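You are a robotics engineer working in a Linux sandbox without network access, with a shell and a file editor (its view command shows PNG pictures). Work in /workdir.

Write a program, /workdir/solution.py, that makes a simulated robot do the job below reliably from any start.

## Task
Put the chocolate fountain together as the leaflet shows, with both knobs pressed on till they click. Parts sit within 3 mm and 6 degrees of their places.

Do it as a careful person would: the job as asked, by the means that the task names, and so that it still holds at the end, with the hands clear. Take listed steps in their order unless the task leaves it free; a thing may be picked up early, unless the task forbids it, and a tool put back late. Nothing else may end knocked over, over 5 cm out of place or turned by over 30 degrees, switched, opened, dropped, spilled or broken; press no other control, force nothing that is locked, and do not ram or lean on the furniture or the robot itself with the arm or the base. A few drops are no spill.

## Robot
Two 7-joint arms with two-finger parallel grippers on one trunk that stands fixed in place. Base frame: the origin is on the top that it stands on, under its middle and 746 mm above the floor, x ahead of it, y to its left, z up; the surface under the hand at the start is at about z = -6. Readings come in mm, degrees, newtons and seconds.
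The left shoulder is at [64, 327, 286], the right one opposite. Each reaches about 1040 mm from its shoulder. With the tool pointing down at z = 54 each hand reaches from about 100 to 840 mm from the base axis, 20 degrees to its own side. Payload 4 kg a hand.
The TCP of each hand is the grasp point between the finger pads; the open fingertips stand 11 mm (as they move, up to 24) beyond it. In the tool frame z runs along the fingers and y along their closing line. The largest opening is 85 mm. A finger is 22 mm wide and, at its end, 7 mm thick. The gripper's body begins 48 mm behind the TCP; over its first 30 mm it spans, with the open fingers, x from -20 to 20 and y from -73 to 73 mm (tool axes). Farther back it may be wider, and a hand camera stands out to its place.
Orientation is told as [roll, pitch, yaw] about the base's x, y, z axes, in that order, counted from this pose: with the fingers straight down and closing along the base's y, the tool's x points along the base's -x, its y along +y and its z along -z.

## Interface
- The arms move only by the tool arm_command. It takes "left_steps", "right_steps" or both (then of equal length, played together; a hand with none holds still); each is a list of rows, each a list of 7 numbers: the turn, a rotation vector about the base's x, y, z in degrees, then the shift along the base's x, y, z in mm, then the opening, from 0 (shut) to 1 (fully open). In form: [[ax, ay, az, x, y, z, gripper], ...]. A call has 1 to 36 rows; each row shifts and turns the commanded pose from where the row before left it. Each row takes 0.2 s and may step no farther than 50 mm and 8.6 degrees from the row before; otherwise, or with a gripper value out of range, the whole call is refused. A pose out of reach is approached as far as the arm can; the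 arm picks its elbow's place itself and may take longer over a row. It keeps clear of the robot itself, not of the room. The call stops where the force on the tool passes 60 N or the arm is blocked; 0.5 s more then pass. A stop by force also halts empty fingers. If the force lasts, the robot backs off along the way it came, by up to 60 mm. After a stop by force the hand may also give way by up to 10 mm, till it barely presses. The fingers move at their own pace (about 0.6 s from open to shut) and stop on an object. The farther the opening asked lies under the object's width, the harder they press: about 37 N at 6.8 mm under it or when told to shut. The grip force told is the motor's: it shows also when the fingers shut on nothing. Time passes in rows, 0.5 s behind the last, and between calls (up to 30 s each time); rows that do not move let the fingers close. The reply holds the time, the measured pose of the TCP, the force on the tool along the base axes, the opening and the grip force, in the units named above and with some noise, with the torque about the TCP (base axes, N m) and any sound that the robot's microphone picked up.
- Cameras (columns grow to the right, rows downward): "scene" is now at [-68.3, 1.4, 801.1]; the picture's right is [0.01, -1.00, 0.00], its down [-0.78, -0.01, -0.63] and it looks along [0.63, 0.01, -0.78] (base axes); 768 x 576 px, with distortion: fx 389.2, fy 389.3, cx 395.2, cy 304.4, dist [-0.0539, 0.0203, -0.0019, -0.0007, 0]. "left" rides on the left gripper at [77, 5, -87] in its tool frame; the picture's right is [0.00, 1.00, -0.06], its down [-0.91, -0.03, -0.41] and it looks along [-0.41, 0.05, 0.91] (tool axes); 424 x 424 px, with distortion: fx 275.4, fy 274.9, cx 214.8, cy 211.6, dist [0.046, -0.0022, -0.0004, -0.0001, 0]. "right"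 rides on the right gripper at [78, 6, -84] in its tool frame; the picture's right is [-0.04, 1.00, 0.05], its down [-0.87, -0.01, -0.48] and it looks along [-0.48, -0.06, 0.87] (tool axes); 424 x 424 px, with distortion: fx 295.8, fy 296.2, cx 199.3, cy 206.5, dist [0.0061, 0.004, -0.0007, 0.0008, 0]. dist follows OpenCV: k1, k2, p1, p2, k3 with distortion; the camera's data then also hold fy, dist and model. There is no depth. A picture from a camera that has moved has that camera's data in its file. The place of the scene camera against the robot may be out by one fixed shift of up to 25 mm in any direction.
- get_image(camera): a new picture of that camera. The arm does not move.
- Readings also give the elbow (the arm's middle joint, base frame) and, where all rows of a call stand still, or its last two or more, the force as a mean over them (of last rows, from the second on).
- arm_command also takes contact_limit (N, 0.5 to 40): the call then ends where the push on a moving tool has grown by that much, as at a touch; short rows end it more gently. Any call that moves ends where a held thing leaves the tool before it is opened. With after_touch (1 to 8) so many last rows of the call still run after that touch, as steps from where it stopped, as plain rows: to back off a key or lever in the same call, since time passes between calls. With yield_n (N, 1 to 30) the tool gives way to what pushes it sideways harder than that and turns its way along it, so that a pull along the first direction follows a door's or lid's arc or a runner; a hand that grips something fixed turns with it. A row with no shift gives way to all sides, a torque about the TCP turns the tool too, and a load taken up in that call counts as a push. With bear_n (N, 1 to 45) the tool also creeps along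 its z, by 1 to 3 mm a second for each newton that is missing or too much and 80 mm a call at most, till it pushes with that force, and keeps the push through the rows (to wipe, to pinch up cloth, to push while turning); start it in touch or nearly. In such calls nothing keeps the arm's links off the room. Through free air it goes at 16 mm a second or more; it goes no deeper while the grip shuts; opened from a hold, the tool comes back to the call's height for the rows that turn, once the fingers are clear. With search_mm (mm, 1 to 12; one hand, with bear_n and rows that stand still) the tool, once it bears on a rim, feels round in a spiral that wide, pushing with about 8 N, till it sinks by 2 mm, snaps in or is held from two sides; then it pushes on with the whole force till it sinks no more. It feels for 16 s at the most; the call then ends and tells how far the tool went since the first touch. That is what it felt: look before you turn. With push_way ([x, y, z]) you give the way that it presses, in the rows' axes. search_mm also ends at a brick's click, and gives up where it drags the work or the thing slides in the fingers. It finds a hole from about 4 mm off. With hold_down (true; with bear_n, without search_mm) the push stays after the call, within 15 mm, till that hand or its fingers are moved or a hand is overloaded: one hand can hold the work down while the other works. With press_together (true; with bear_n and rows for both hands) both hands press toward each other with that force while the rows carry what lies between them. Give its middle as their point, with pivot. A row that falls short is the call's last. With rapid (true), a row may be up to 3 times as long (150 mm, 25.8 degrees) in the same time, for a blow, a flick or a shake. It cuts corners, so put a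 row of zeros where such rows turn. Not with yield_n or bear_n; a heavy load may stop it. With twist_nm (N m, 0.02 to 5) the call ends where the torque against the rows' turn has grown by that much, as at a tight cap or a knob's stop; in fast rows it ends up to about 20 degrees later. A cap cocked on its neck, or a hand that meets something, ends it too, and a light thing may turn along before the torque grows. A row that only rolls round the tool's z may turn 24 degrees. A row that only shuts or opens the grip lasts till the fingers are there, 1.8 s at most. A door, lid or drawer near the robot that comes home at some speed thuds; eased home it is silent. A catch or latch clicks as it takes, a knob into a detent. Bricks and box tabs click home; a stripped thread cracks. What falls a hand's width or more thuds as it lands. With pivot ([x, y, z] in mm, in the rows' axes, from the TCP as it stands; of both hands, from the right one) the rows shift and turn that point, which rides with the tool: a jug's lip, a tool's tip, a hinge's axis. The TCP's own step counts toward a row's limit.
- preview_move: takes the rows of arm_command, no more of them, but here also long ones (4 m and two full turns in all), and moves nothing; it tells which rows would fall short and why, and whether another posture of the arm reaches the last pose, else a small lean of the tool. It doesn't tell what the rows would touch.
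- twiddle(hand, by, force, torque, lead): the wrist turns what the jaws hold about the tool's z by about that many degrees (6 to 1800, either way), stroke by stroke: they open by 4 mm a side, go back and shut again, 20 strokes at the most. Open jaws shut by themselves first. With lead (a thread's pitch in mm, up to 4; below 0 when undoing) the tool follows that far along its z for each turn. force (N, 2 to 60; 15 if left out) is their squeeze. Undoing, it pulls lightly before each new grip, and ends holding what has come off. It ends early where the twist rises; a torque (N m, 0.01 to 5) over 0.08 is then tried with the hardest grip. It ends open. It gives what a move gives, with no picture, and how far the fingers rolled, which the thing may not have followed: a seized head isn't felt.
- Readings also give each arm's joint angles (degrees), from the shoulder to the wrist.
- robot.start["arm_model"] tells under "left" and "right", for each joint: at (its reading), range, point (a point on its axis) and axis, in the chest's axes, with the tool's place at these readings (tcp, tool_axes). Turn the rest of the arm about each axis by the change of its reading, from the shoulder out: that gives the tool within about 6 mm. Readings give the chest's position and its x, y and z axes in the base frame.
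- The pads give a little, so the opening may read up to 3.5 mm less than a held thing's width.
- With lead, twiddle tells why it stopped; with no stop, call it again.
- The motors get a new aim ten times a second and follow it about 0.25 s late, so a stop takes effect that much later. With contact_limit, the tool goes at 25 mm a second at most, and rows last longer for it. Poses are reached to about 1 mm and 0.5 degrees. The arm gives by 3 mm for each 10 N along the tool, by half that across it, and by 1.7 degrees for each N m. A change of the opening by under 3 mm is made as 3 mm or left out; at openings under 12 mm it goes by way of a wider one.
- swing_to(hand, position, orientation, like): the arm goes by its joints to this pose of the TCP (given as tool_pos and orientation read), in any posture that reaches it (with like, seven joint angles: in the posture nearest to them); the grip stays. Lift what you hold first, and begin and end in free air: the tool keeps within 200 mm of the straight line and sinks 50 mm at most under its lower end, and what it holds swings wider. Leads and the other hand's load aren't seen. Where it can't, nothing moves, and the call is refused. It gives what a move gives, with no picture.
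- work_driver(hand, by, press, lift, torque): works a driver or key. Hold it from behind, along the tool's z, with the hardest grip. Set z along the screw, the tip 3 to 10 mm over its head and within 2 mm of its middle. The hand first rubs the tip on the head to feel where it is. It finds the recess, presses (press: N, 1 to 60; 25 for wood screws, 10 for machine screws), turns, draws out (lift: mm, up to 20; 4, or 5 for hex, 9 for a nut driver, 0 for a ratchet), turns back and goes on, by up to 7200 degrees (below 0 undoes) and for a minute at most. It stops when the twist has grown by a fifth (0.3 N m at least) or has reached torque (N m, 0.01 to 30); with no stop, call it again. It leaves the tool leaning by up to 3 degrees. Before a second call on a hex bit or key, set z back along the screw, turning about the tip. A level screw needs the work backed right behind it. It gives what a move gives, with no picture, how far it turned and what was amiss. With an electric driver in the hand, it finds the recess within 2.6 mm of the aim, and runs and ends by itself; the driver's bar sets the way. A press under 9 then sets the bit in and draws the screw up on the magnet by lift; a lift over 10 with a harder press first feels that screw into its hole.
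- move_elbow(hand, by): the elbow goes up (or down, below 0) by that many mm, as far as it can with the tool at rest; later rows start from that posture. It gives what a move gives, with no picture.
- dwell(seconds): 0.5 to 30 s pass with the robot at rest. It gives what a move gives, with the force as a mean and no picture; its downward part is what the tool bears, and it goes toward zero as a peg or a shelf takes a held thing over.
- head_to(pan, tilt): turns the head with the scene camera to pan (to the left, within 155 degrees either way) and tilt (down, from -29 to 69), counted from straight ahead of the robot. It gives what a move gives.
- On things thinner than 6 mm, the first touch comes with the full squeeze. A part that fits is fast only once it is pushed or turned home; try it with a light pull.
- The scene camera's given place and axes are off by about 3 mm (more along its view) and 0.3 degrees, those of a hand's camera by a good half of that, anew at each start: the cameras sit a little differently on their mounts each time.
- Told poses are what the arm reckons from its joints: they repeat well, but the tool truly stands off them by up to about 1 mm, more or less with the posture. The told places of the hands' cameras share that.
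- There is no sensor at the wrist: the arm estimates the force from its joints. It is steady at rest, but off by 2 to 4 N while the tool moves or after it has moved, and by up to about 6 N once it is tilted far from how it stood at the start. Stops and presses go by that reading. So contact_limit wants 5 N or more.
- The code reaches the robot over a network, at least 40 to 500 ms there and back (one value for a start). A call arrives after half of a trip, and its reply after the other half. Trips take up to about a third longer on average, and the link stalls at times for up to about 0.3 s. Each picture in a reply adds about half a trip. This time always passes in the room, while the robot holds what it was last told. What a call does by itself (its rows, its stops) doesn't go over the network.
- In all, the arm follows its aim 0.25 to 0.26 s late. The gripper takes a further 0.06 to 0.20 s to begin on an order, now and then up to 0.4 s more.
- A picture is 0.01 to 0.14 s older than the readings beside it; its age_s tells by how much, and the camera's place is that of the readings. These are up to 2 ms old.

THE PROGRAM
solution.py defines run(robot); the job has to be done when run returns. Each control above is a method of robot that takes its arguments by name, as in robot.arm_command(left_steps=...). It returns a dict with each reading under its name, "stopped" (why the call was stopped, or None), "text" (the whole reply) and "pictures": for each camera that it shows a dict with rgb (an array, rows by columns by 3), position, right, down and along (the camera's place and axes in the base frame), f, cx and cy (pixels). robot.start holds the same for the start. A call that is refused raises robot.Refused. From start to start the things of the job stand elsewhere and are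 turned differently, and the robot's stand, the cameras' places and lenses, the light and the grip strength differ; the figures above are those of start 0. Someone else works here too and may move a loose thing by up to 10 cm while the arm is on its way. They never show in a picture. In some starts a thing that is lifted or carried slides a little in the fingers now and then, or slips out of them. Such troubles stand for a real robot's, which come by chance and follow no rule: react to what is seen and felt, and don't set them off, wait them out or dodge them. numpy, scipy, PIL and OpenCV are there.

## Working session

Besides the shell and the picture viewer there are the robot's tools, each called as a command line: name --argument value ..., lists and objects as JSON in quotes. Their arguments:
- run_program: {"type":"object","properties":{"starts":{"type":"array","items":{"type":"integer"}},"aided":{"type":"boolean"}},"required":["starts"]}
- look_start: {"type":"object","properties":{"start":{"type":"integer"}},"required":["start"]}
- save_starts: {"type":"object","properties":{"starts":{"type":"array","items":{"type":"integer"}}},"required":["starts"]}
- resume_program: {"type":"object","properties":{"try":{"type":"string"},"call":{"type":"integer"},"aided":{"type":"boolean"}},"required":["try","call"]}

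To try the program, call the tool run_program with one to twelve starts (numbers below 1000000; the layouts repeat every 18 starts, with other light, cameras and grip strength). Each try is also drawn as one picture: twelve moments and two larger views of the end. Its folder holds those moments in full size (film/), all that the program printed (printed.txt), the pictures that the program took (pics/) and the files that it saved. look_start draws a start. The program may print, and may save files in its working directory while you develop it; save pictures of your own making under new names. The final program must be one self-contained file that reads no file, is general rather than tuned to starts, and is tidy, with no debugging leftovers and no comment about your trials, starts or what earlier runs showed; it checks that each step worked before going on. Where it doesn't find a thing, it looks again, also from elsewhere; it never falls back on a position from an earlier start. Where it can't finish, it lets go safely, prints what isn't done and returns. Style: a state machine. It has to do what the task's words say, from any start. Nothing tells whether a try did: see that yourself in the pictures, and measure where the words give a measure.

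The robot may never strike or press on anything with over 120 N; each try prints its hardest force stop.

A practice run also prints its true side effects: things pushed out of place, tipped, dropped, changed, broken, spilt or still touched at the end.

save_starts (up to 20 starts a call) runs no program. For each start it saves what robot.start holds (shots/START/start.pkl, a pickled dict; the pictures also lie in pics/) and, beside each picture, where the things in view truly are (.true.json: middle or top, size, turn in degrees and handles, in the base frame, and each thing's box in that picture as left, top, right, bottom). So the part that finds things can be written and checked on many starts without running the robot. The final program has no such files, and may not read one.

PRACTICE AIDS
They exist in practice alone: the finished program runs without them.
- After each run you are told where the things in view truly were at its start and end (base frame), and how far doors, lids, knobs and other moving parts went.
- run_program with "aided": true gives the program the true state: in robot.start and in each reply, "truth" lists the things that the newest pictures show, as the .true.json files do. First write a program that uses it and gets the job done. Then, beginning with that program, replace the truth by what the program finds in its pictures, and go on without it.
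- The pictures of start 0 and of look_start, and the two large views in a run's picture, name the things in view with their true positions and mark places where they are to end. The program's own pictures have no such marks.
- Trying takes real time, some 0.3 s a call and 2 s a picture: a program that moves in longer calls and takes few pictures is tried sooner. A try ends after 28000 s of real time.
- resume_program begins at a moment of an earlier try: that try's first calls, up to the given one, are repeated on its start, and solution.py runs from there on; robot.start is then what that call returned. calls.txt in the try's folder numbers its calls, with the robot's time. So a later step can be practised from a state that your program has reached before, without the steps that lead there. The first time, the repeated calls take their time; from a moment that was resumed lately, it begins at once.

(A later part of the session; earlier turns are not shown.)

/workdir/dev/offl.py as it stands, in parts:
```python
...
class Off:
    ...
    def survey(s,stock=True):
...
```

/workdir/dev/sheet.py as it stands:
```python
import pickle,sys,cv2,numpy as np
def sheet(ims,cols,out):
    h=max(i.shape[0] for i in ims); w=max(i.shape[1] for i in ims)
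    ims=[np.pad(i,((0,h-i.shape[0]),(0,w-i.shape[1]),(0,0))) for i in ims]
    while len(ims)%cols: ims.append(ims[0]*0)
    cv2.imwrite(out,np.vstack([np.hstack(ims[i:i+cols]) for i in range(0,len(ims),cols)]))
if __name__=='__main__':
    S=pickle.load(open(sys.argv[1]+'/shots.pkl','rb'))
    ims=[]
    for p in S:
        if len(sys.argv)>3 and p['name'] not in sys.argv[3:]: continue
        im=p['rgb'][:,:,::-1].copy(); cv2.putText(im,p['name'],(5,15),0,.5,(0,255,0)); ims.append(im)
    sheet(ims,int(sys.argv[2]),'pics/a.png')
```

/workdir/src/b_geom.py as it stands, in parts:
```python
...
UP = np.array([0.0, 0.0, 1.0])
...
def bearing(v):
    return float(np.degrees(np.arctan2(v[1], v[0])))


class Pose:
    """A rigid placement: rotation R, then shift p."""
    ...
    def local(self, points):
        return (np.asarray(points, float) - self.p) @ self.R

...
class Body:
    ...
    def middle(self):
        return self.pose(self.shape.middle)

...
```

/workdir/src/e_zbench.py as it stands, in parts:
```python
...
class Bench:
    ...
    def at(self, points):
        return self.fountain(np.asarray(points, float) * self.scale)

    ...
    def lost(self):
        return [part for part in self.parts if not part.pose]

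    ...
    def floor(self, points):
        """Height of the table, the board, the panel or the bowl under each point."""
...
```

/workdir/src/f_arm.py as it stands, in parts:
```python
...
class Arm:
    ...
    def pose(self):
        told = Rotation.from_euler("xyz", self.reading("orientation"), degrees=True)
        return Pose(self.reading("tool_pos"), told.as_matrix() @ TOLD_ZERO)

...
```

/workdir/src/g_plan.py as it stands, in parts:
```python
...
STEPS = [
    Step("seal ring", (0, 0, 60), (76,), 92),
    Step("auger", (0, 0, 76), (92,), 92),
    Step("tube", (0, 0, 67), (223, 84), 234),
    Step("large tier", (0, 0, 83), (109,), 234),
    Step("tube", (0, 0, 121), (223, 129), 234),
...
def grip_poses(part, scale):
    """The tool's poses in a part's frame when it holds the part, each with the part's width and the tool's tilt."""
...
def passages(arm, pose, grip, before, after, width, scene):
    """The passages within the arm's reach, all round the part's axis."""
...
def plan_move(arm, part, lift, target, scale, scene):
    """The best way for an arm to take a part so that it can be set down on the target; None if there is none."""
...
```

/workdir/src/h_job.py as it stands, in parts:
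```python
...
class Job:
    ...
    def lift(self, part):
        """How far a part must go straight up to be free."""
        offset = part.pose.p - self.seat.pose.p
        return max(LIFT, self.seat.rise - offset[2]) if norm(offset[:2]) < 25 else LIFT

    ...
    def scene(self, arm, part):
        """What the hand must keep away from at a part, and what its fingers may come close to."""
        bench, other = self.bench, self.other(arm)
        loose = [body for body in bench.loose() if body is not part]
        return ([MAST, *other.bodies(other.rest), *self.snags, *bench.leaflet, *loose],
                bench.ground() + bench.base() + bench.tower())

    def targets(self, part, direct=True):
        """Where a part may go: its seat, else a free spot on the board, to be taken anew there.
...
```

```bash
cd /workdir && cat src/e_zbench.py
```

```text
class Part(Body):
    """A loose part; its pose is None while it is not known."""

    def __init__(self, kind, shape):
        super().__init__(shape, None)
        self.kind, self.seated = kind, False


def refit(views, body, others, shift=4.0, tilt=8.0, reaches=(4.5, 3, 3, 1.5, 1.5), axes=np.eye(3)):
    """The body moved onto the pictures' edges, by about the given shift and tilt at most.

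    Bright things look a little too large, so their size in a picture is not trusted for their distance.
    """
    def moved(x):
        R = turn(axes @ x[3:6]) @ turn(body.pose.axis * x[6])
        return [Body(body.shape, body.pose.turned(R, body.middle).moved(axes @ x[:3]))]

    def nearer(view, x):
        return view.camera.moved(x[7] * (body.middle - view.camera.p))

    spread = np.r_[np.ones(3) * shift, np.ones(3) * tilt, 60 if isinstance(body.shape, Auger) else 1e-3, 0.025]
    return moved(fit(views, moved, spread, others, reaches, nearer))[0]


def right_way_round(views, knob, others):
    """The knob, turned end for end if that agrees better with where the pictures show its hole."""
    votes = 0.0
    for view, (z, sense) in itertools.product(views, ((knob.shape.height, 1), (0, -1))):
        middle, rim = (knob.pose(circle((0, 0, z), radius)[::4]) for radius in (1.5, 7.5))
        sight = view.camera.p - middle[0]
        facing = sense * unit(sight) @ knob.pose.axis
        if facing > 0.3 and view.shows(rim, others).all():
            hole = view.brightness(middle).min() < view.brightness(rim).min() - 0.3
            votes += sense * (2 if hole else -1) * facing / norm(sight)
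    return knob.reversed() if votes > 0 else knob


def along_coil(views, auger, others):
    """The auger screwed along its coil, which looks the same everywhere and either way round, till its ends match."""
    ends = [(0, np.eye(3)), (auger.shape.height, turn([180, 0, 0]))]
    moves = [Pose(UP * z, turn(UP * 360 * z / auger.shape.pitch) @ flip)
             for end, flip in ends for z in end + np.arange(-32, 33, 4)]
    best = max((Body(auger.shape, auger.pose @ move) for move in moves), key=lambda body: support(views, body, others))
    return refit(views, best, others)


def sits(body, seat):
    """Whether a body is in its place on a seat."""
    offset = body.middle - seat.pose(body.shape.middle)
    return norm(offset[:2]) < 3 and abs(offset[2]) < 2.5 and angle_between(body.pose.axis, UP) < 5


def nearby(views, body, reach):
    """The body moved sideways, within some reach, to where it best matches the pictures."""
    shifts = grid((-reach, reach + 1), (-reach, reach + 1), 1)
    scores = sweep(views, body.shape, [body.pose.R], body.middle + shifts)[0] - norm(shifts) / 400
    return Body(body.shape, body.pose.moved(shifts[scores.argmax()]))


class Bench:
    """What is known of the work place: the fountain's base, the leaflet, the loose parts and the cameras' mounts."""

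    def __init__(self):
        self.mounts = {name: Pose() for name in ("scene", "left", "right")}
        self.board_tints = {}
        self.fountain, self.board, self.scale = None, None, 1.0
        self.leaflet, self.parts, self.glimpses = [], [], []

    def at(self, points):
        return self.fountain(np.asarray(points, float) * self.scale)

    def on_board(self, points):
        return self.board(np.asarray(points, float) * self.scale)

    def base(self):
        return [*fountain_bodies(self.fountain, self.scale)[:-1], Body(Block(*PANEL, self.scale), self.fountain)]

    def ground(self):
        table = Block((-900, -1100, -90), (600, 1100, BOARD[0][2]), self.scale)
        return [Body(table, self.board), Body(Block(*BOARD, self.scale), self.board)]

    def things(self, without=None):
        """All that stands on the table and the board."""
        return self.base() + self.leaflet + [part for part in self.parts if part.pose and part is not without]

    def solids(self, without=None):
        """The things, with the parts' hollows filled."""
        return [Body(body.shape.filled, body.pose) if isinstance(body, Part) else body for body in self.things(without)]

    def loose(self):
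        return [part for part in self.parts if part.pose and not part.seated]

    def lost(self):
        return [part for part in self.parts if not part.pose]

    def tower(self):
        return [part for part in self.parts if part.seated]

    def floor(self, points):
        """Height of the table, the board, the panel or the bowl under each point."""
        height = np.full(len(points), float(BOARD[0][2]))
        for pose, (low, high) in ((self.board, BOARD), (self.fountain, PANEL)):
            local = pose.local(points) / self.scale
            height[np.all((local[:, :2] > low[:2]) & (local[:, :2] < high[:2]), axis=1)] = high[2]
        radius, (rim, bottom) = norm(local[:, :2]), BOWL[6:8]
        height = np.where(radius < rim[0], np.interp(radius, *zip(bottom, rim)), height)
        return self.fountain.p[2] + height * self.scale

    def calibrate(self, views, reaches):
        """Fits the base's pose and scale together with the errors of the cameras' told poses."""
        names = list(self.mounts)

        def bodies(x):
            pose, scale = Pose(self.fountain.p + x[:3], turn(UP * x[3]) @ self.fountain.R), self.scale + x[4]
            return [*fountain_bodies(pose, scale), Body(Block(*PANEL, scale), pose), Body(Block(*BOARD, scale), pose)]

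        def mount(name, x):
            error = x[5:].reshape(-1, 6)[names.index(name)]
            return Pose(error[:3], turn(error[3:]))

        spread = [8, 8, 6, 3, 0.03] + [15] * 3 + [0.3] * 3 + [1.7, 1.7, 2.5, 0.2, 0.2, 0.2] * 2
        start = np.concatenate([np.zeros(5)] + [np.r_[pose.p, rotvec_of(pose.R)] for pose in self.mounts.values()])
        x = fit(views, bodies, spread, self.things()[len(self.base()):], reaches,
                lambda view, x: view.told @ mount(view.name, x), start)
        self.fountain = self.board = bodies(x)[0].pose
        self.scale += x[4]
        self.mounts.update({name: mount(name, x) for name in names})

    def register(self, view, seat, hiders, spread):
        """Shifts a view's camera so that the fountain round a seat lies on the picture's edges."""
        fixed = [*fountain_bodies(self.fountain, self.scale), *self.tower()]
        near = [body for body in fixed if norm((body.middle - seat)[:2]) < 80]
        far = [body for body in fixed if body not in near and not isinstance(body.shape, Wire)]
        camera = view.camera
        view.shift = view.shift + fit([view], lambda _: near, spread, [*hiders, *far, self.base()[-1]],
                                      (4.5, 3, 2.25, 1.5), lambda _, x: camera.moved(x))

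    def follow_base(self, views, hiders):
        """Tells whether the views show the base to have been moved; if so it is placed anew, with the tower."""
        def bodies(pose):
            return [*fountain_bodies(pose, self.scale), Body(Block(*PANEL, self.scale), pose)]

        def fitted(start):
            def pose(x):
                return Pose(start.p + [x[0], x[1], 0], turn(UP * x[2]) @ start.R)
            return pose(fit(views, lambda x: bodies(pose(x)), (5, 5, 2), hiders, (7.5, 4.5, 3, 2.25, 1.5)))

        hiders = [*hiders, *self.leaflet, *self.tower()]
        poses = [self.fountain, fitted(self.fountain)]
        (before, sight), (after, _) = (support(views, bodies(pose)[0], hiders) for pose in poses)
        log("base", before, after, sight, poses[1].p - poses[0].p, quiet=True)
        if max(before, after) < 0.2 and sight > 0.5:
            yaw = round(bearing(self.fountain.R[:, 0]))
            found = find_fountain(views, self.fountain.p + grid((-120, 121), (-120, 121), 3),
                                  range(yaw - 46, yaw + 47, 2), [self.scale])
            poses.append(fitted(found[0]) if found else self.fountain)
            after = support(views, bodies(poses[-1])[0], hiders)[0]
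        corners = [(0, 0, 0), *DISCS]
        moved = norm(poses[-1](corners) - self.fountain(corners)).max()
        if after < max(0.3, before + 0.1) or sight < 0.5 or moved < max(4.5, 14 / len(views)):
            return False
        for part in self.tower():
            part.pose = poses[-1] @ self.fountain.inverse() @ part.pose
        self.fountain = poses[-1]
        return True

    def learn_tints(self, views):
        board = self.on_board(grid((-120, 160), (-400, 420), 20))
        for name in self.mounts:
            samples = [view.tints(board, self.things()) for view in views if view.name == name]
            self.board_tints[name] = np.median(np.concatenate(samples), axis=0)

    def upright_poses(self, shape, places):
        """Ways and middles for a part that stands, or leans over an edge of the board."""
        standing = np.c_[places[:, :2], self.floor(places)] + shape.middle
        poses = [(shape.SPINS, standing)]
        local = self.board.local(places)[:, :2]
        low, high = (np.array(corner[:2]) * self.scale for corner in BOARD)
        for axis, sense in itertools.product((0, 1), (1, -1)):
            beyond = sense * (local[:, axis] - (high if sense > 0 else low)[axis])
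            along = (local[:, 1 - axis] > low[1 - axis]) & (local[:, 1 - axis] < high[1 - axis])
            band = along & (beyond > -2) & (beyond < 0.8 * shape.radius)
            if band.any() and shape.height < 2 * shape.radius:
                slope = min(-BOARD[0][2] * self.scale / (1.45 * shape.radius), 0.7)
                axes = turn_onto(UP, UP + sense * slope * self.board.R[:, axis])
                feet = np.c_[places[band, :2], self.board.p[2] - slope * beyond[band]]
                poses.append(([axes], feet + axes @ shape.middle))
        return poses

    def resting(self, shape, places, tilts, step):
        """Ways and middles for a part that rests on the floor at some tilts, all round in steps."""
        ways = [turn(UP * yaw) @ turn([0, tilt, 0]) for tilt in tilts for yaw in range(0, 360, step)]
        skin = shape.filled.skin(14) - shape.middle
        middles = np.repeat(places[None], len(ways), axis=0)
        for axes, row in zip(ways, middles):
            points = (row[:, None] + skin @ axes.T).reshape(-1, 3)
            row[:, 2] += (self.floor(points) - points[:, 2]).reshape(len(row), len(skin)).max(axis=1)
        return ways, middles

    def fallen_poses(self, shape, places):
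        """Ways and middles for a part that lies on its side or upside down."""
        if isinstance(shape, Auger):
            return [self.resting(shape, places, [90], 6)]
        return [self.resting(shape, places, [tilt], step) for tilt, step in [(180, 360), (90, 15)][:1 + shape.can_lie]]

    def propped_poses(self, shape, places):
        """Ways and middles for a part that rests aslant."""
        step, tilts = (10, (60, 70, 80)) if isinstance(shape, Auger) else (24, (15, 32, 50, 72))
        return [self.resting(shape, places, [tilt, 180 - tilt], step) for tilt in tilts]

    def measure(self, views, body, others, **spread):
        """Refits a part at rest; one that comes out nearly upright on the floor is set exactly so."""
        body = refit(views, body, others, **spread)
        if body.shape.reversible and body.pose.axis[2] < 0:
            body = body.reversed()
        if isinstance(body.shape, Knob):
            body = right_way_round(views, body, others)
        if isinstance(body.shape, Auger) and body.pose.axis[2] < 0.9 and len(views) > 2:
            body = along_coil(views, body, others)
        floor = self.floor(body.middle[None])[0]
        if angle_between(body.pose.axis, UP) < 6 and abs(body.pose.p[2] - floor) < 3:
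            level = body.pose.turned(turn_onto(body.pose.axis, UP), body.middle)
            body = refit(views, Body(body.shape, level.moved(UP * (floor - level.p[2]))), others,
                         (2, 2, 1e-3), 1e-3, (2.25, 1.5))
        return body

    def relocate(self, part, views):
        """Measures a loose part anew where it was; its pose is lost if it does not show there."""
        others = self.things(part)
        bodies = [self.measure(views, start, others, shift=2, tilt=3, reaches=(6, 4.5, 3, 1.5, 1.5))
                  for start in (part, nearby(views, part, 6))]
        marks = [self.mark(part.kind, body, views, others, True) - 0.05 * (body is not bodies[0]) for body in bodies]
        log("look", max(marks), bodies[np.argmax(marks)].middle - part.middle, angle_between(bodies[np.argmax(marks)].pose.axis, part.pose.axis), np.array(marks), quiet=len(views) > 1)
        part.pose = bodies[np.argmax(marks)].pose if max(marks) > least_mark(part.kind, True) else None

    def take_stock(self, views, places, seat=None, kind=None):
        """Forgets parts that the views show to be gone, and looks for lost ones: at a seat, then at the places."""
        for part in self.loose():
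            if support(views, part, self.things(part))[1] > 1.2:
                self.relocate(part, views)
        for part in [part for part in self.lost() if part.kind == kind][:1]:
            self.locate_over(part, views, seat)
        marks, self.glimpses = {part: least_mark(part.kind) for part in self.lost()}, []
        for poses, part in itertools.product((self.upright_poses, self.fallen_poses, self.propped_poses), marks):
            if not part.pose:
                marks[part] = self.locate(part, views, places, poses, marks[part])
            elif marks[part] < least_mark(part.kind) + 0.1:
                around = places[norm((places - part.middle)[:, :2]) < 30]
                marks[part] = self.locate(part, views, around, poses, marks[part] + 0.03)

    def hunches(self):
        """The few free places where lost parts have just shown best, though too faintly to be sure."""
        kinds = {part.kind for part in self.lost()}
        scores = np.array([(kind in kinds) * (mark / least_mark(kind) - 0.7) for kind, mark, _ in self.glimpses])
        spots = np.reshape([middle for _, _, middle in self.glimpses], (-1, 3))
        return spots[peaks(scores * (gaps(as_balls(spots)[:, None], self.solids()) > 2), spots, 3, 40)]

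    def locate_over(self, part, views, seat):
        """Looks for a part on its seat or caught above it, and sets its pose if it is there."""
        others, heights = self.things(part), np.arange(0, seat.rise, 1.5)
        scores = sweep(views, part.shape, [np.eye(3)], seat.pose.p + part.shape.middle + heights[:, None] * UP)[0]
        starts = [seat.pose @ Pose(UP * heights[i], spin)
                  for i in [0, *peaks(scores, heights[:, None], 2, 5)] for spin in part.shape.SPINS]
        starts.append(nearby(views, Body(part.shape, seat.pose), 3).pose)
        bodies = [refit(views, Body(part.shape, pose), others, 1.5, 3) for pose in starts]
        marks = [self.mark(part.kind, body, views, others, True) - 0.08 * (not sits(body, seat)) for body in bodies]
        log("over", part.kind, len(views), np.array(marks), bodies[np.argmax(marks)].pose.p - seat.pose.p, angle_between(bodies[np.argmax(marks)].pose.axis, UP))
        part.pose = bodies[np.argmax(marks)].pose if max(marks) > least_mark(part.kind, True) + 0.04 else None

    def locate(self, part, views, places, poses, best):
        """Looks for a part in some poses at the places, and gives the best mark.

        The part's pose is set where two or more views show it better than the best mark so far.
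        """
        others = self.solids(part)
        if poses != self.upright_poses:
            spots = np.c_[places[:, :2], self.floor(places) + min(part.shape.radius, part.shape.height / 2)]
            votes = [view.shows(spots, others) * (view.striking[view.cells(view.pixels(spots))] - 0.5)
                     for view in views]
            places = places[np.sum(votes, axis=0) > 0]
        rough = []
        for ways, middles in poses(part.shape, places):
            middles = np.broadcast_to(middles, (len(ways), *middles.shape[-2:]))
            middles = middles[:, gaps(as_balls(middles.mean(axis=0))[:, None], others) > 2]
            for axes, row, scores in zip(ways, middles, sweep(views, part.shape, ways, middles, others)):
                for i in peaks(scores, row, 8, 14):
                    body = centred(part.shape, row[i], axes)
                    rough.append((scores[i] + 0.32 * gleam(part.kind, body, views, others), body))
        tried = []
        for _, body in sorted(rough, key=lambda entry: -entry[0]):
            if len(tried) < 10 and sum(norm(body.middle - middle) < 30 for middle in tried) < 4:
                tried.append(body.middle)
                near = [view for view in views if view.shows(body.middle[None], others)[0]]
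                body = self.measure(near, body, others)
                mark = self.mark(part.kind, body, near, others)
                if gaps(as_balls(body.pose(part.shape.skin(8))), others + self.ground()) > -4:
                    self.glimpses.append((part.kind, mark, body.middle))
                    if mark > best and len(near) > 1:
                        best, part.pose = mark, body.pose
        log("locate", part.kind, poses.__name__, best, part.pose and part.middle, part.pose and angle_between(part.pose.axis, UP), quiet=True)
        return best

    def locate_held(self, kind, views, body, tool):
        """A part as it now sits between the pads, where it may have slid and tipped; None if it does not show."""
        others, rough = self.things(), []
        slides = grid((-16, 17), (-16, 17), 2) @ tool.R.T[[0, 2, 1]]
        for tilt in range(-33, 34, 3):
            pose = body.pose.turned(turn(tilt * tool.R[:, 1]), tool([0, 0, 12]))
            middles = pose(body.shape.middle) + slides
            scores = sweep(views, body.shape, [pose.R], middles)[0] - abs(tilt) / 500 - norm(slides) / 400
            rough.append((scores.max(), centred(body.shape, middles[scores.argmax()], pose.R)))
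        starts = [body, *(start for _, start in sorted(rough, key=lambda entry: -entry[0])[:4])]
        bodies = [refit(views, start, others, (2, 1, 2), (1, 2.5, 1), (6, 4.5, 3, 3, 1.5, 1.5), tool.R)
                  for start in starts]
        doubts = [0.05 * (found is not bodies[0]) + angle_between(found.pose.axis, body.pose.axis) / 300
                  + norm(found.middle - body.middle) / 200 for found in bodies]
        marks = [self.mark(kind, found, views, others, True) - doubt / len(views)
                 for found, doubt in zip(bodies, doubts)]
        log("held", len(views), np.array(marks), (bodies[np.argmax(marks)].middle - body.middle) @ tool.R, rotvec_of(turn_onto(body.pose.axis, bodies[np.argmax(marks)].pose.axis)) @ tool.R)
        return bodies[np.argmax(marks)] if max(marks) > least_mark(kind, True) - 0.03 else None

    def locate_held_ring(self, view, ring, tool, width):
        """The ring, squeezed oval, where the picture shows its colour between the pads; None if it does not show."""
        outer, wall = ring.shape.radius, ring.shape.length[0]
        across = (width - wall) / 2
        oval = np.array(circle((0, 0, 0), 1)) * [1.8 * (outer - wall / 2) - 0.8 * across, across, 0]
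        way = unit(np.cross(tool.R[:, 1], ring.pose.axis))
        axes = np.array([way, tool.R[:, 1], ring.pose.axis])
        slides = np.arange(-12, 12.5, 0.5)
        points = np.array([ring.middle + slides[:, None, None] * way + oval @ turn([0, tilt, 0]) @ axes
                           for tilt in range(-50, 51, 10)])
        colours = np.maximum(view.rgb[view.cells(view.pixels(points))], 0) + 6
        redness = np.log(colours[..., 0] / colours[..., 1]) - self.board_tints[view.name][0]
        shares = np.mean(redness > TINTS["seal ring"][0][0], axis=2).max(axis=0)
        log("held ring", shares.max(), slides[shares > shares.max() - 0.04].mean())
        if shares.max() < 0.55:
            return None
        return Body(ring.shape, ring.pose.moved(way * slides[shares > shares.max() - 0.04].mean()))

    def has_colour(self, kind, body, views, others):
        core = Body(getattr(body.shape, "core", body.shape).slim, body.pose)
        skin = body.pose(core.shape.skin(4))
        tints = [tint for view in views for tint in view.tints(skin, [core, *others]) - self.board_tints[view.name]]
        low, high = TINTS.get(kind, STEEL_TINT)
        return bool(tints) and np.all((np.median(tints, axis=0) > low) & (np.median(tints, axis=0) < high))

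    def mark(self, kind, body, views, others, expected=False):
        """How well the pictures bear out that a part of this kind is there.

        Shiny parts take on the hand's colour when it is near, so an expected one is known by its edges alone.
        """
        if (kind == "seal ring" or not expected) and not self.has_colour(kind, body, views, others):
            return 0.0
        share, sight = support(views, body, others)
        return (share + 0.22 * gleam(kind, body, views, others)) * sight / (sight + 0.15)
```

```bash
cd /workdir && cat dev/lib.py | head -60; nproc; cat > dev/nogrip.py <<'EOF'
exec(open('/workdir/dev/offl.py').read())
import time
o=Off('032_start119'); V=o.survey(False); b=o.job.bench; j=o.job
for i,st in enumerate(STEPS[:10]):
    p=[p for p in b.parts if p.kind==st.kind and not p.seated][0]; p.seated=True; p.pose=Pose(b.at(st.seat))
j.todo=j.todo[10:]; j.unseen=[]
k=b.lost()[0]
k.pose=Pose([688,-126,b.floor(np.array([[688,-126,0.]]))[0]])
print(b.fountain.p,bearing(b.fountain.R[:,0]),b.scale,b.fountain.local(k.pose.p)/b.scale)
print([(x.pose.p.round(),x.middle.round()) for x in b.leaflet])
for n,t in enumerate(j.targets(k)):
    t0=time.time()
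    print(n,[plan_move(a,k,j.lift(k),t,b.scale,j.scene(a,k)) is not None for a in j.arms],round(time.time()-t0,1))
    if n>2: break
for a in j.arms:
  for grip,width,tilt in grip_poses(k,b.scale):
    ps=passages(a,k.pose,grip,backward,lambda _:45*UP,width,j.scene(a,k))
    print(a.name,tilt,len(ps),sum(np.isfinite(p.cost) for p in ps))
EOF
python3 dev/nogrip.py
```

```text
import pickle,sys,glob,json,time,os
os.environ['OPENBLAS_NUM_THREADS']='1'
sys.path.insert(0,'/workdir/dev')
from sheet import sheet
for f in sorted(glob.glob('/workdir/src/*.py')): exec(compile(open(f).read(),f,'exec'))
np.set_printoptions(precision=2,suppress=True,linewidth=170)
def draw(v,bodies,k=2,others=()):
    im=cv2.resize(v.rgb[:,:,::-1].clip(0,255).astype(np.uint8),None,fx=k,fy=k)
    for b in bodies:
        for u in v.trace(b,[o for o in [*bodies,*others] if o is not b and not isinstance(o.shape,Wire)])[1]: cv2.circle(im,(int((u[0]+.5)*k),int((u[1]+.5)*k)),0 if k<2 else 1,(0,255,0),-1)
    return im
2
[573.9  -82.79  11.72] -1.3007830579776922 0.9471701255245402 [121.47 -42.88   0.  ]
[(array([ 404., -139.,   -2.]), array([ 324., -140.,  136.])), (array([ 404., -139.,   -2.]), array([ 289., -140.,   88.])), (array([ 305., -140.,   -2.]), array([ 304., -140.,   -0.]))]
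0 [False, False] 4.9
1 [False, False] 3.2
2 [False, False] 3.3
3 [False, False] 3.7
left 0 0 0
left 10 6 0
left 20 24 0
left 30 28 0
left 45 28 0
left 52 28 0
left 60 28 0
left 70 26 0
right 0 72 0
right 10 64 0
right 20 46 0
right 30 42 0
right 45 38 0
right 52 36 0
right 60 34 0
right 70 32 0
```

```bash
cd /workdir && ls runs/032_start119 runs/032_start119/film | head -40; cat runs/032_start119/printed.txt | tail -40
```

```text
runs/032_start119:
calls.txt
film
film.png
pics
printed.txt
solution.py

runs/032_start119/film:
00_0s.png
01_59s.png
02_116s.png
03_233s.png
04_359s.png
05_562s.png
06_861s.png
07_1063s.png
08_1306s.png
09_1552s.png
10_1801s.png
11_2049s.png
Not done: motor knob (the motor knob is nowhere to be seen, or cannot be taken).
```

View /workdir/runs/032_start119/film.png

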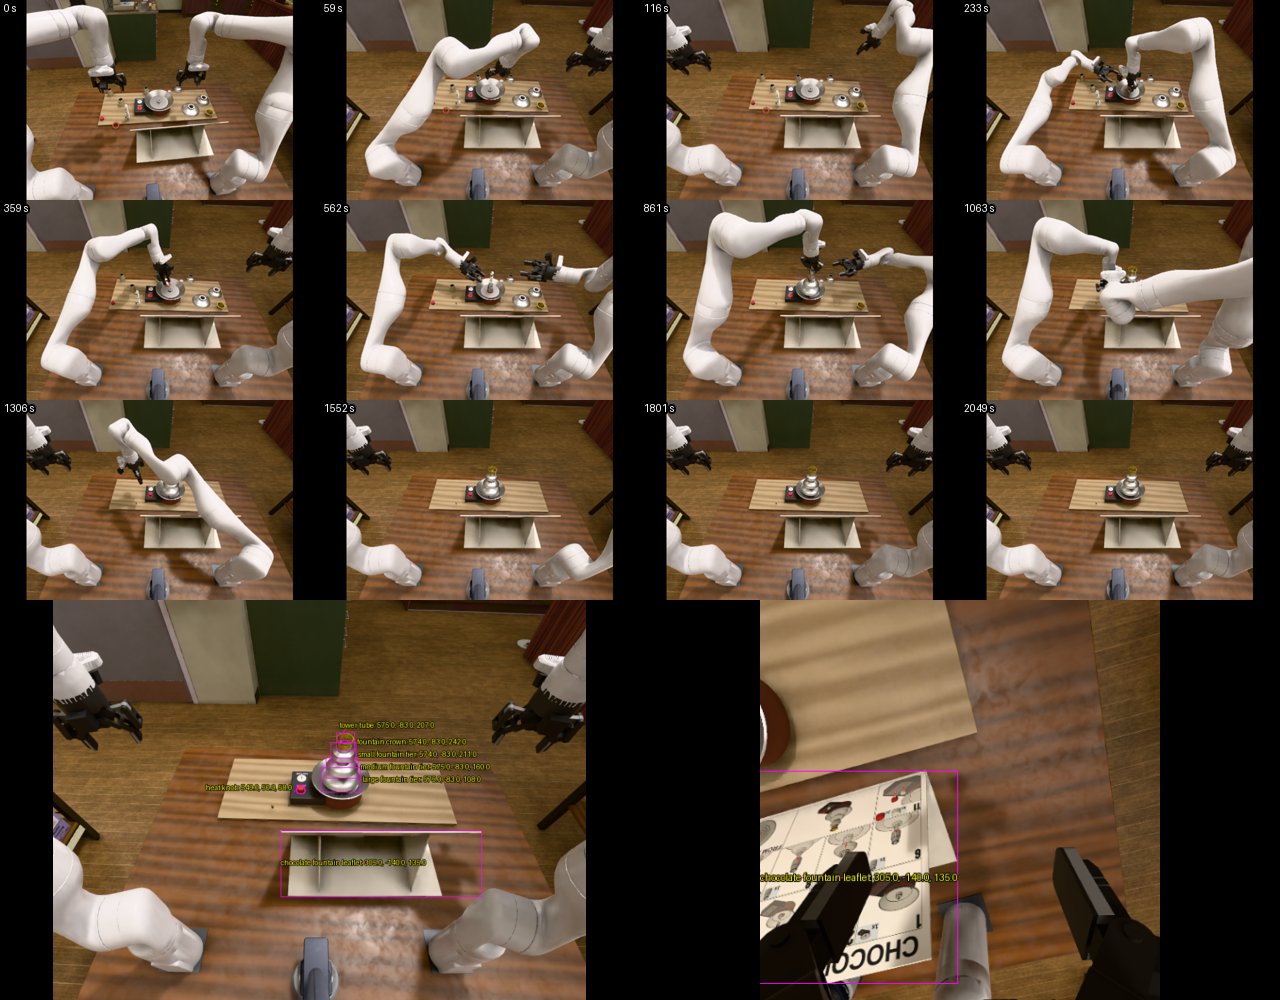

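```bash
cd /workdir && diff <(cat src/*.py | grep -v '^\s*log(') solution.py && echo same; ls runs | tail -30
```

```text
same
022_start114
023_start113
024_start113
027_start113
028_start109
028_start112
028_start113
029_start85
029_start87
029_start88
029_start90
030_start85
030_start87
030_start88
030_start90
030_start91
030_start93
031_start85
031_start87
031_start91
031_start93
032_start115
032_start116
032_start117
032_start118
032_start119
032_start120
032_start121
032_start122
032_start123
```

```bash
cd /workdir; cat shots/119/pics/000_scene.true.json | head -c 2500; echo; ls shots | wc -l; cat dev/drop.py | head -40; cat dev/pp.py; cat dev/searches.py
```

```text
{"time_s": 0.0, "things": [{"name": "seal ring", "centre": [451.0, 208.0, 11.0], "corners": [[443.0, 227.0, 9.0], [434.0, 199.0, 5.0], [462.0, 191.0, 14.0], [467.0, 221.0, 17.0]], "top_z": 24.0, "box": [248, 350, 268, 371]}, {"name": "auger", "centre": [488.0, 126.0, 86.0], "size": [20.0, 20.0, 150.0], "yaw": 6.0, "tilt": 0, "foot_top_z": [12.0, 161.0], "box": [281, 301, 300, 348]}, {"name": "tower tube", "centre": [723.0, -2.0, 41.0], "size": [39.0, 39.0, 59.0], "yaw": 161.0, "tilt": 0, "foot_top_z": [12.0, 70.0], "box": [338, 250, 352, 274]}, {"name": "large fountain tier", "centre": [532.0, -303.0, 30.0], "size": [129.0, 129.0, 36.0], "yaw": 174.0, "tilt": 0, "foot_top_z": [12.0, 48.0], "box": [446, 295, 499, 337]}, {"name": "tower tube", "centre": [622.0, 180.0, 41.0], "size": [39.0, 39.0, 59.0], "yaw": 94.0, "tilt": 0, "foot_top_z": [12.0, 70.0], "box": [265, 282, 283, 308]}, {"name": "medium fountain tier", "centre": [608.0, -418.0, 30.0], "size": [102.0, 102.0, 36.0], "yaw": 54.0, "tilt": 0, "foot_top_z": [12.0, 48.0], "box": [488, 274, 528, 305]}, {"name": "tower tube", "centre": [733.0, 271.0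, 41.0], "size": [39.0, 39.0, 59.0], "yaw": -31.0, "tilt": 0, "foot_top_z": [12.0, 70.0], "box": [233, 254, 252, 279]}, {"name": "small fountain tier", "centre": [752.0, -255.0, 25.0], "size": [76.0, 76.0, 36.0], "yaw": 15.0, "tilt": 15, "foot_top_z": [-4.0, 54.0], "box": [422, 243, 449, 265]}, {"name": "fountain crown", "centre": [479.0, -419.0, 24.0], "size": [51.0, 51.0, 26.0], "yaw": -88.0, "tilt": 0, "foot_top_z": [12.0, 37.0], "box": [517, 314, 539, 336]}, {"name": "heat knob", "centre": [506.0, 305.0, 20.0], "size": [26.0, 26.0, 17.0], "yaw": -88.0, "tilt": 0, "foot_top_z": [12.0, 29.0], "box": [211, 335, 223, 348]}, {"name": "motor knob", "centre": [715.0, -181.0, 20.0], "size": [26.0, 26.0, 17.0], "yaw": 148.0, "tilt": 0, "foot_top_z": [12.0, 29.0], "box": [407, 260, 416, 269]}, {"name": "chocolate fountain leaflet", "centre": [305.0, -140.0, 135.0], "size": [434.0, 199.0, 274.0], "yaw": 90.0, "tilt": 0, "foot_top_z": [-2.0, 272.0], "box": [298, 350, 583, 469]}, {"name": "chocolate fountain base", "centre": [575.0, -48.0, 55.0], "size": [267.0, 191.0, 87.0], "yaw": 89.0, "tilt": 0, "foot_top_z": [12.0, 99.0], "box": [311, 258, 424, 334]}, {"name": "fountain work board", "centre": [594.0, -74.0, 12.0], "size": [797.0, 285.0, 28.0], "yaw": 89.0, "tilt": 0, "foot_top_z": [-2.0, 27.0], "box": [205, 257, 550, 363]}]}
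53


_carry=Job.carry; _align=Job.align; _arrive=Arm.arrive; _sw=Arm.swing; _D={}
def _drop(arm):
    w=arm.opening; r=arm.link.robot; log('DROPTEST',_J[0].part.kind,arm.pose.p,arm.pose.p-_J[0].seat.pose.p)
    r.arm_command(**{arm.name+'_steps':[[0,0,0,0,0,0,min(85,arm.width+14)/85]]*3}); r.arm_command(**{arm.name+'_steps':[[0,0,0,0,0,0,w/85]]*2})
def carry(self):
    if not _D:
        g=np.random.default_rng(int(abs(self.link.robot.start['pictures']['scene']['f'])*1000)); _D['steps']={int(s):float(g.choice([0,40,60,80,110,140])) for s in g.choice(11,3,replace=False)}; log('DROPTEST plan',_D['steps'])
    _D['at']=_D['steps'].pop(11-len(self.todo),None)
    return _carry(self)
def align(self):
    if _D.get('at') is not None: _D['at']=None; _drop(self.arm)
    return _align(self)
def swing(self,start,end):
    if _D.get('at') and self.load:
        way=np.linspace(start,end,60); near=norm((self.forward(way)[2]-_J[0].seat.pose.p)[:,:2])<_D['at']
        if near.any() and 0<near.argmax()<58:
            _D['at']=None; _sw(self,start,way[near.argmax()]); _drop(self); self.hold(1); start=way[near.argmax()]
    return _sw(self,start,end)
Job.carry=carry; Job.align=align; Arm.swing=swing
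import sys,cv2,glob
sys.path.insert(0,'/workdir/dev')
from sheet import sheet
run,out,cols=sys.argv[1],sys.argv[2],int(sys.argv[3])
ims=[]
for x in sys.argv[4:]:
    f=glob.glob(f'/workdir/runs/{run}/pics/{int(x):03d}_*.png')[0]
    im=cv2.imread(f); cv2.putText(im,f.split('/')[-1][:-4],(5,15),0,.5,(0,255,0)); ims.append(im)
sheet(ims,cols,out)
exec(open('/workdir/dev/replay.py').read())
from multiprocessing import Pool
OUT=[]
def log(*a,quiet=False): OUT.append(a)
def one(job):
    name,i=job; r=Run(name); P_=r.pics('search'); allp=sorted(r.S); k=allp.index(i); own=[i]
    while allp[k-1] in P_ and 'scene' not in r.R[allp[k-1]-1][2]['pictures']: k-=1; own.append(allp[k])
    j=r.at(i); vs=[r.view(n) for n in own]; b=j.bench; lost=b.lost()
    if not lost: return f'{name} {i} nothing lost'
    kind=lost[0].kind; known=[p.middle for p in b.parts if p.pose and p.kind==kind]
    T=[t for n in own for t in r.R[n-1][2].get('truth') or [] if t['name']==NAMES.get(kind,kind) and all(norm(t['centre']-m)>15 for m in known)]
    t=T[0] if T else None
    if len(own)>7 or not t:
        if len(sys.argv)<3: return f'{name} {i} wide {kind} {t and t["centre"]}'
        places=b.on_board(grid((-330, 350), (-600, 620), 3.5))
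    else: places=np.array(t['centre'])+[31.3,-22.1,0]+grid((-150,151),(-150,151),3)
    OUT.clear(); t0=time.process_time(); b.take_stock(vs,places,j.seat,j.step.kind); p=lost[0]
    return f"{name[:3]}/{name[9:]} {i} {kind} n={len(vs)} {[round(float(o[3]),2) for o in OUT if o[0]=='locate']} "+(f"err {norm(p.middle-t['centre']) if t else -1:.1f} tilt {angle_between(p.pose.axis,UP):.0f}" if p.pose else 'LOST')+f" true {t and (t['centre'],t.get('tilt'))} cpu {time.process_time()-t0:.0f}"
jobs=[(os.path.basename(d),int(l[1:l.index(']')])) for d in sorted(glob.glob('/workdir/runs/'+sys.argv[1])) for l in open(d+'/log.txt') if ' SEARCH ' in l]
with Pool(2) as p:
    for o in p.map(one,jobs,1): print(o)
```

```bash
cd /workdir && cat src/e_find.py; cat src/d_view.py
```

```text
@functools.lru_cache(maxsize=6000)
def coarse_outline(shape, eye):
    """Some points and tangents of a shape's outline."""
    points, tangents = shape.outline(np.array(eye), 5.0)
    pick = np.linspace(0, len(points) - 1, min(len(points), 70)).astype(int)
    return points[pick], tangents[pick]


def sweep(views, shape, ways, middles, others=()):
    """How well the shape matches the pictures, for each way it may be turned and each place of its middle.

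    The places are the same for all ways, or differ in height only.
    """
    middles = np.broadcast_to(middles, (len(ways), *middles.shape[-2:]))
    total, weight, best = np.zeros((3, *middles.shape[:2]))
    tiles = np.floor(middles[0, :, :2] / 110) @ [1000, 1]
    for view in views:
        camera = view.camera
        seen = view.shows(middles.mean(axis=0), others)
        for tile, (i, axes) in itertools.product(np.unique(tiles[seen]), enumerate(ways)):
            index = np.flatnonzero(seen & (tiles == tile))
            pose = centred(shape, middles[i, index].mean(axis=0), axes).pose
            local, tangents = coarse_outline(shape, tuple(np.floor(pose.local(camera.p) / 30) * 30 + 15))
            way = view.pixels(pose(local + 0.1 * tangents), camera) - view.pixels(pose(local), camera)
            bins = np.rint(np.arctan2(-way[:, 0], way[:, 1]) / np.pi * View.BINS).astype(int) % View.BINS
            offsets = (local - shape.middle) @ axes.T @ camera.R
            at = np.float32(camera.local(middles[i, index]))[:, None] + np.float32(offsets)
            rows, columns = view.cells(at[..., :2] / at[..., 2:] * np.float32(view.f) + np.float32(view.c))
            slack = int(np.clip(round(1.8 * view.f[0] / at[..., 2].mean()), 1, 4))
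            marks = view.response(slack)[bins, rows, columns].mean(axis=1) / 255
            total[i, index] += marks
            weight[i, index] += view.valid[rows, columns].mean(axis=1)
            best[i, index] = np.maximum(best[i, index], marks)
    return 0.7 * total / (weight + 0.3) + 0.3 * best


def centred(shape, middle, axes):
    return Body(shape, Pose(middle - axes @ shape.middle, axes))


def peaks(scores, places, count, apart):
    """Indices of the best places, some way apart."""
    scores, found = scores.copy(), []
    while len(found) < count and scores.max(initial=0) > 0:
        found.append(int(scores.argmax()))
        scores[norm(places[:, :2] - places[found[-1], :2]) < apart] = 0
    return found


def grid(xs, ys, step, z=0.0):
    x, y = np.meshgrid(np.arange(*xs, step), np.arange(*ys, step))
    return np.stack([x.ravel(), y.ravel(), np.full(x.size, z)], axis=1)


def fountain_bodies(pose, scale):
    """Bowl, knob shafts and coloured discs of the fountain's base."""
    return [Body(Revolved(BOWL, scale), pose),
            *(Body(Revolved(SHAFT, scale), pose @ Pose(np.array(disc) * scale)) for disc in DISCS),
            Body(Wire([circle(disc, DISC_RADIUS) for disc in DISCS], scale), pose)]


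def panel_outline(scale):
    (x, _, _), (_, y, z) = PANEL
    top = [(x, 90, z), (x, y, z), (-x, y, z), (-x, 90, z)]
    return Wire([top, *(circle(disc, DISC_RADIUS) for disc in DISCS)], scale)


def find_fountain(views, places, yaws, scales=SCALES):
    """Pose and scale of the fountain's base, or None."""
    found = []
    for scale in scales:
        bowl, panel = Revolved(BOWL, scale), panel_outline(scale)
        for i in peaks(sweep(views, bowl, [np.eye(3)], places + bowl.middle)[0], places, 2, 30):
            place = places[i] + fit(views, lambda x: [Body(bowl, Pose(places[i] + x))], (5, 5, 4),
                                    reaches=(4.5, 3, 1.5))
            standing = Body(bowl, Pose(place))
            mark = support(views, standing)[0]
            if mark > 0.2:
                panel_mark, yaw = max((support(views, Body(panel, Pose(place, turn(UP * yaw))), [standing])[0], yaw)
                                      for yaw in yaws)
                found.append((mark + panel_mark, yaw, scale, place))
    if not found:
        return None
    _, yaw, scale, place = max(found, key=lambda entry: entry[0])
    return Pose(place, turn(UP * yaw)), scale


def find_leaflet(view, fountain, table_z):
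    """The bodies of the leaflet's stand, which is beside the board on the robot's side; None if it does not show."""
    places = fountain(grid((-400, -170), (-220, 240), 5)) * [1, 1, 0] + UP * table_z
    found = []
    for yaw, scale in itertools.product(range(-24, 25, 2), SCALES):
        axes = turn(UP * yaw) @ fountain.R
        edges = Wire(LEAFLET_EDGES, scale)
        scores = sweep([view], edges, [axes], places + axes @ edges.middle)[0]
        found.append((scores.max(), scale, Pose(places[scores.argmax()], axes)))
    fitted = []
    for _, scale, pose in sorted(found, key=lambda entry: -entry[0])[:6]:
        def stand(x):
            return [Body(Wire(LEAFLET_EDGES, scale + x[3]), Pose(pose.p + [x[0], x[1], 0], turn(UP * x[2]) @ pose.R))]
        x = fit([view], stand, (6, 6, 2, 0.02))
        fitted.append((support([view], stand(x)[0])[0], stand(x)[0].pose, scale + x[3]))
    mark, pose, scale = max(fitted, key=lambda entry: entry[0])
    return leaflet_bodies(pose, scale) if mark > 0.45 else None


# -------------------------------------------------------------------- seeing

def camera_pose(picture):
    axes = np.array([picture["right"], picture["down"], picture["along"]], float).T
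    return Pose(picture["position"], Rotation.from_matrix(axes).as_matrix())


class View:
    """One picture, undistorted, with its camera's pose and its edges."""

    BINS = 12

    def __init__(self, picture, name, mounts, blockers=()):
        self.name, self.mounts, self.blockers = name, mounts, list(blockers)
        self.told, self.shift = camera_pose(picture), np.zeros(3)
        self.f = np.array([picture["f"], picture.get("fy", picture["f"])], float)
        self.c = np.array([picture["cx"], picture["cy"]], float)
        lens = np.array([[self.f[0], 0, self.c[0]], [0, self.f[1], self.c[1]], [0, 0, 1]])
        rgb = np.asarray(picture["rgb"], np.float32)
        self.size = np.array(rgb.shape[1::-1])
        maps = cv2.initUndistortRectifyMap(lens, np.array(picture.get("dist", np.zeros(5)), float), None, lens,
                                           rgb.shape[1::-1], cv2.CV_32FC1)
        self.valid = (maps[0] > 2) & (maps[0] < self.size[0] - 3) & (maps[1] > 2) & (maps[1] < self.size[1] - 3)
        self.valid[[0, -1]] = self.valid[:, [0, -1]] = False
        straight = cv2.remap(rgb, *maps, cv2.INTER_CUBIC, borderMode=cv2.BORDER_REPLICATE)
        self.rgb = cv2.GaussianBlur(straight, (0, 0), 0.8)
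        tone = np.sqrt(np.maximum(self.rgb, 0) + 25)
        grey = tone.mean(axis=2, keepdims=True)
        tone = grey + 1.8 * (tone - grey)
        gx, gy = (cv2.Scharr(tone, -1, *order, scale=1 / 32) for order in ((1, 0), (0, 1)))
        self.tensor = np.stack([np.sum(a * b, axis=2) for a, b in ((gx, gx), (gx, gy), (gy, gy))], axis=2)
        self.faint = max(7 * float(np.median(self.tensor[..., 0] + self.tensor[..., 2])), 0.012)
        self.spread = {}

    @property
    def camera(self):
        return (self.told @ self.mounts[self.name]).moved(self.shift)

    def pixels(self, points, camera=None):
        local = (camera or self.camera).local(points)
        return local[..., :2] / np.maximum(local[..., 2:], 1.0) * self.f + self.c

    def cells(self, pixels):
        at = np.clip(np.rint(pixels), 0, self.size - 1).astype(int)
        return at[..., 1], at[..., 0]

    def shows(self, points, others=()):
        seen = self.valid[self.cells(self.pixels(points))]
        eye = self.camera.p
        for body in itertools.chain(self.blockers, others):
            seen &= ~body.hides(points, eye)
        return seen

    def tints(self, points, others):
        """For the points in sight, the logarithms of red over green and of green over blue."""
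        colours = self.rgb[self.cells(self.pixels(points[self.shows(points, others)]))]
        return -np.diff(np.log(np.maximum(colours, 0) + 6), axis=1)

    def brightness(self, points):
        return np.log(np.maximum(self.rgb[self.cells(self.pixels(points))], 0) + 10).mean(axis=-1)

    def striking(self):
        """Where the picture differs from its wider surroundings."""
        small = cv2.resize(np.uint8(self.rgb.clip(0, 255)), None, fx=0.25, fy=0.25, interpolation=cv2.INTER_AREA)
        surroundings = cv2.resize(cv2.medianBlur(small, 25), tuple(self.size))
        difference = norm(np.log((np.maximum(self.rgb, 0) + 20) / (surroundings + 20.0)))
        return cv2.dilate(np.uint8(difference > 0.25), np.ones((13, 13))) > 0

    def trace(self, body, others=(), step=2.5):
        """The body's visible outline: its points in the body's frame, their pixels and normals, the share in sight."""
        camera = self.camera
        spacing = step * norm(body.middle - camera.p) / self.f[0]
        local, tangents = body.shape.outline(body.pose.local(camera.p), spacing)
        seen = self.shows(body.pose(local), others)
        local, tangents = local[seen], tangents[seen]
        pixels = self.pixels(body.pose(local), camera)
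        way = unit(self.pixels(body.pose(local + 0.1 * tangents), camera) - pixels)
        return local, pixels, way[:, ::-1] * [1, -1], float(seen.mean()) if len(seen) else 0.0

    def across(self, pixels, normals, offsets):
        """Squared contrast across and along the outline, at offsets from it."""
        at = (pixels[:, None] + offsets[:, None] * normals[:, None]).astype(np.float32)
        xx, xy, yy = np.moveaxis(cv2.remap(self.tensor, at, None, cv2.INTER_CUBIC), 2, 0)
        nx, ny = normals[:, :1], normals[:, 1:]
        square = np.maximum(xx * nx * nx + 2 * xy * nx * ny + yy * ny * ny, 1e-9)
        return square, np.maximum(xx + yy - square, 0)

    def edges_near(self, pixels, normals, reach):
        """For each outline point the offset of the likeliest edge along its normal, and that edge's quality."""
        offsets = np.arange(-reach - 0.75, reach + 1, 0.75)
        square, stray = self.across(pixels, normals, offsets)
        quality = (square / (square + 8 * stray + self.faint))[:, 1:-1]
        level = np.log(square)
        left, mid, right = level[:, :-2], level[:, 1:-1], level[:, 2:]
        quality = quality * ((mid >= left) & (mid > right))
        where = offsets[1:-1] + 0.375 * (right - left) / np.maximum(2 * mid - left - right, 1e-6) * (quality > 0)
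        best = np.argmax(quality * square[:, 1:-1] ** 0.15 * np.exp(-(where / reach) ** 2), axis=1)
        rows = np.arange(len(best))
        return where[rows, best], quality[rows, best]

    def response(self, slack):
        """Edge quality for each direction, spread over some pixels."""
        if slack not in self.spread:
            xx, xy, yy = np.moveaxis(self.tensor, 2, 0)
            total = xx + yy
            crest = total >= 0.9 * cv2.GaussianBlur(total, (0, 0), 1.3)
            kernel = cv2.getStructuringElement(cv2.MORPH_ELLIPSE, (2 * slack + 1,) * 2)
            layers = []
            for nx, ny, _ in map(heading, np.arange(self.BINS) * 180 / self.BINS):
                square = xx * nx * nx + 2 * xy * nx * ny + yy * ny * ny
                quality = crest * square / (square + 8 * (total - square) + self.faint)
                layers.append(cv2.blur(cv2.dilate(np.uint8(255 * np.clip(quality, 0, 1)), kernel), (3, 3)))
            self.spread[slack] = np.array(layers) * self.valid
        return self.spread[slack]


def support(views, body, others=()):
    """How much of the body's visible outline lies on edges, and how many whole outlines' worth is in sight."""
    total, sight = 0.0, 1e-9
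    for view in views:
        _, pixels, normals, share = view.trace(body, others)
        if len(pixels) >= 8:
            where, quality = view.edges_near(pixels, normals, 2.25)
            total += share * np.mean(quality * np.exp(-(where / 1.7) ** 2))
            sight += share
    return total / sight, sight


def gleam(kind, tube, views, others):
    """The share of a lying tube's length along which it shows the bright streak of polished steel."""
    if kind != "tube" or abs(tube.pose.axis[2]) > 0.6:
        return 0.0
    along = np.linspace(0.06, 0.94, 9)
    centres = tube.pose(along[:, None] * tube.shape.height * UP)
    radii = tube.shape.radius * np.where(along < 0.58, 1, 0.74)
    found = [[False]]
    for view in views:
        side = unit(np.cross(tube.pose.axis, view.camera.p - tube.middle))
        light = view.brightness(centres + np.linspace(-0.9, 0.9, 9)[:, None, None] * radii[:, None] * side)
        found.append((light.max(axis=0) > light[[0, -1]].max(axis=0) + 0.25)[view.shows(centres, others)])
    return np.concatenate(found).mean()


def fit(views, bodies_at, spread, others=(), reaches=(4.5, 3, 3, 1.5, 1.5), camera_at=None, start=None):
    """The parameters, each expected within its spread of zero, whose bodies lie best on the pictures' edges."""
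    spread = np.asarray(spread, float)
    x = np.zeros(len(spread)) if start is None else np.array(start, float)
    camera_at = camera_at or (lambda view, _: view.camera)
    nudges = np.diag(spread * 1e-3)
    for reach in reaches:
        bodies = bodies_at(x)
        nudged = [bodies_at(x + nudge) for nudge in nudges]
        lhs, rhs = np.eye(len(x)), -x / spread
        for view in views:
            camera = camera_at(view, x)
            cameras = [camera_at(view, x + nudge) for nudge in nudges]
            for i, body in enumerate(bodies):
                rest = [b for b in bodies if b is not body and not isinstance(b.shape, Wire)]
                local, _, normals, _ = view.trace(body, [*others, *rest])
                if len(local) < 5:
                    continue
                pixels = view.pixels(body.pose(local), camera)
                where, quality = view.edges_near(pixels, normals, reach)
                moved = [view.pixels(b[i].pose(local * b[i].shape.reach / body.shape.reach), c)
                         for b, c in zip(nudged, cameras)]
                slopes = 1e3 * np.sum((np.array(moved) - pixels) * normals, axis=2).T
                weight = quality ** 2 / (1 + (2.5 * where / reach) ** 2) / max(1.0, reach / 1.5) ** 2
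                lhs += slopes.T @ (slopes * weight[:, None])
                rhs += slopes.T @ (weight * where)
        x = x + np.linalg.solve(lhs, rhs) * spread
    return x
```

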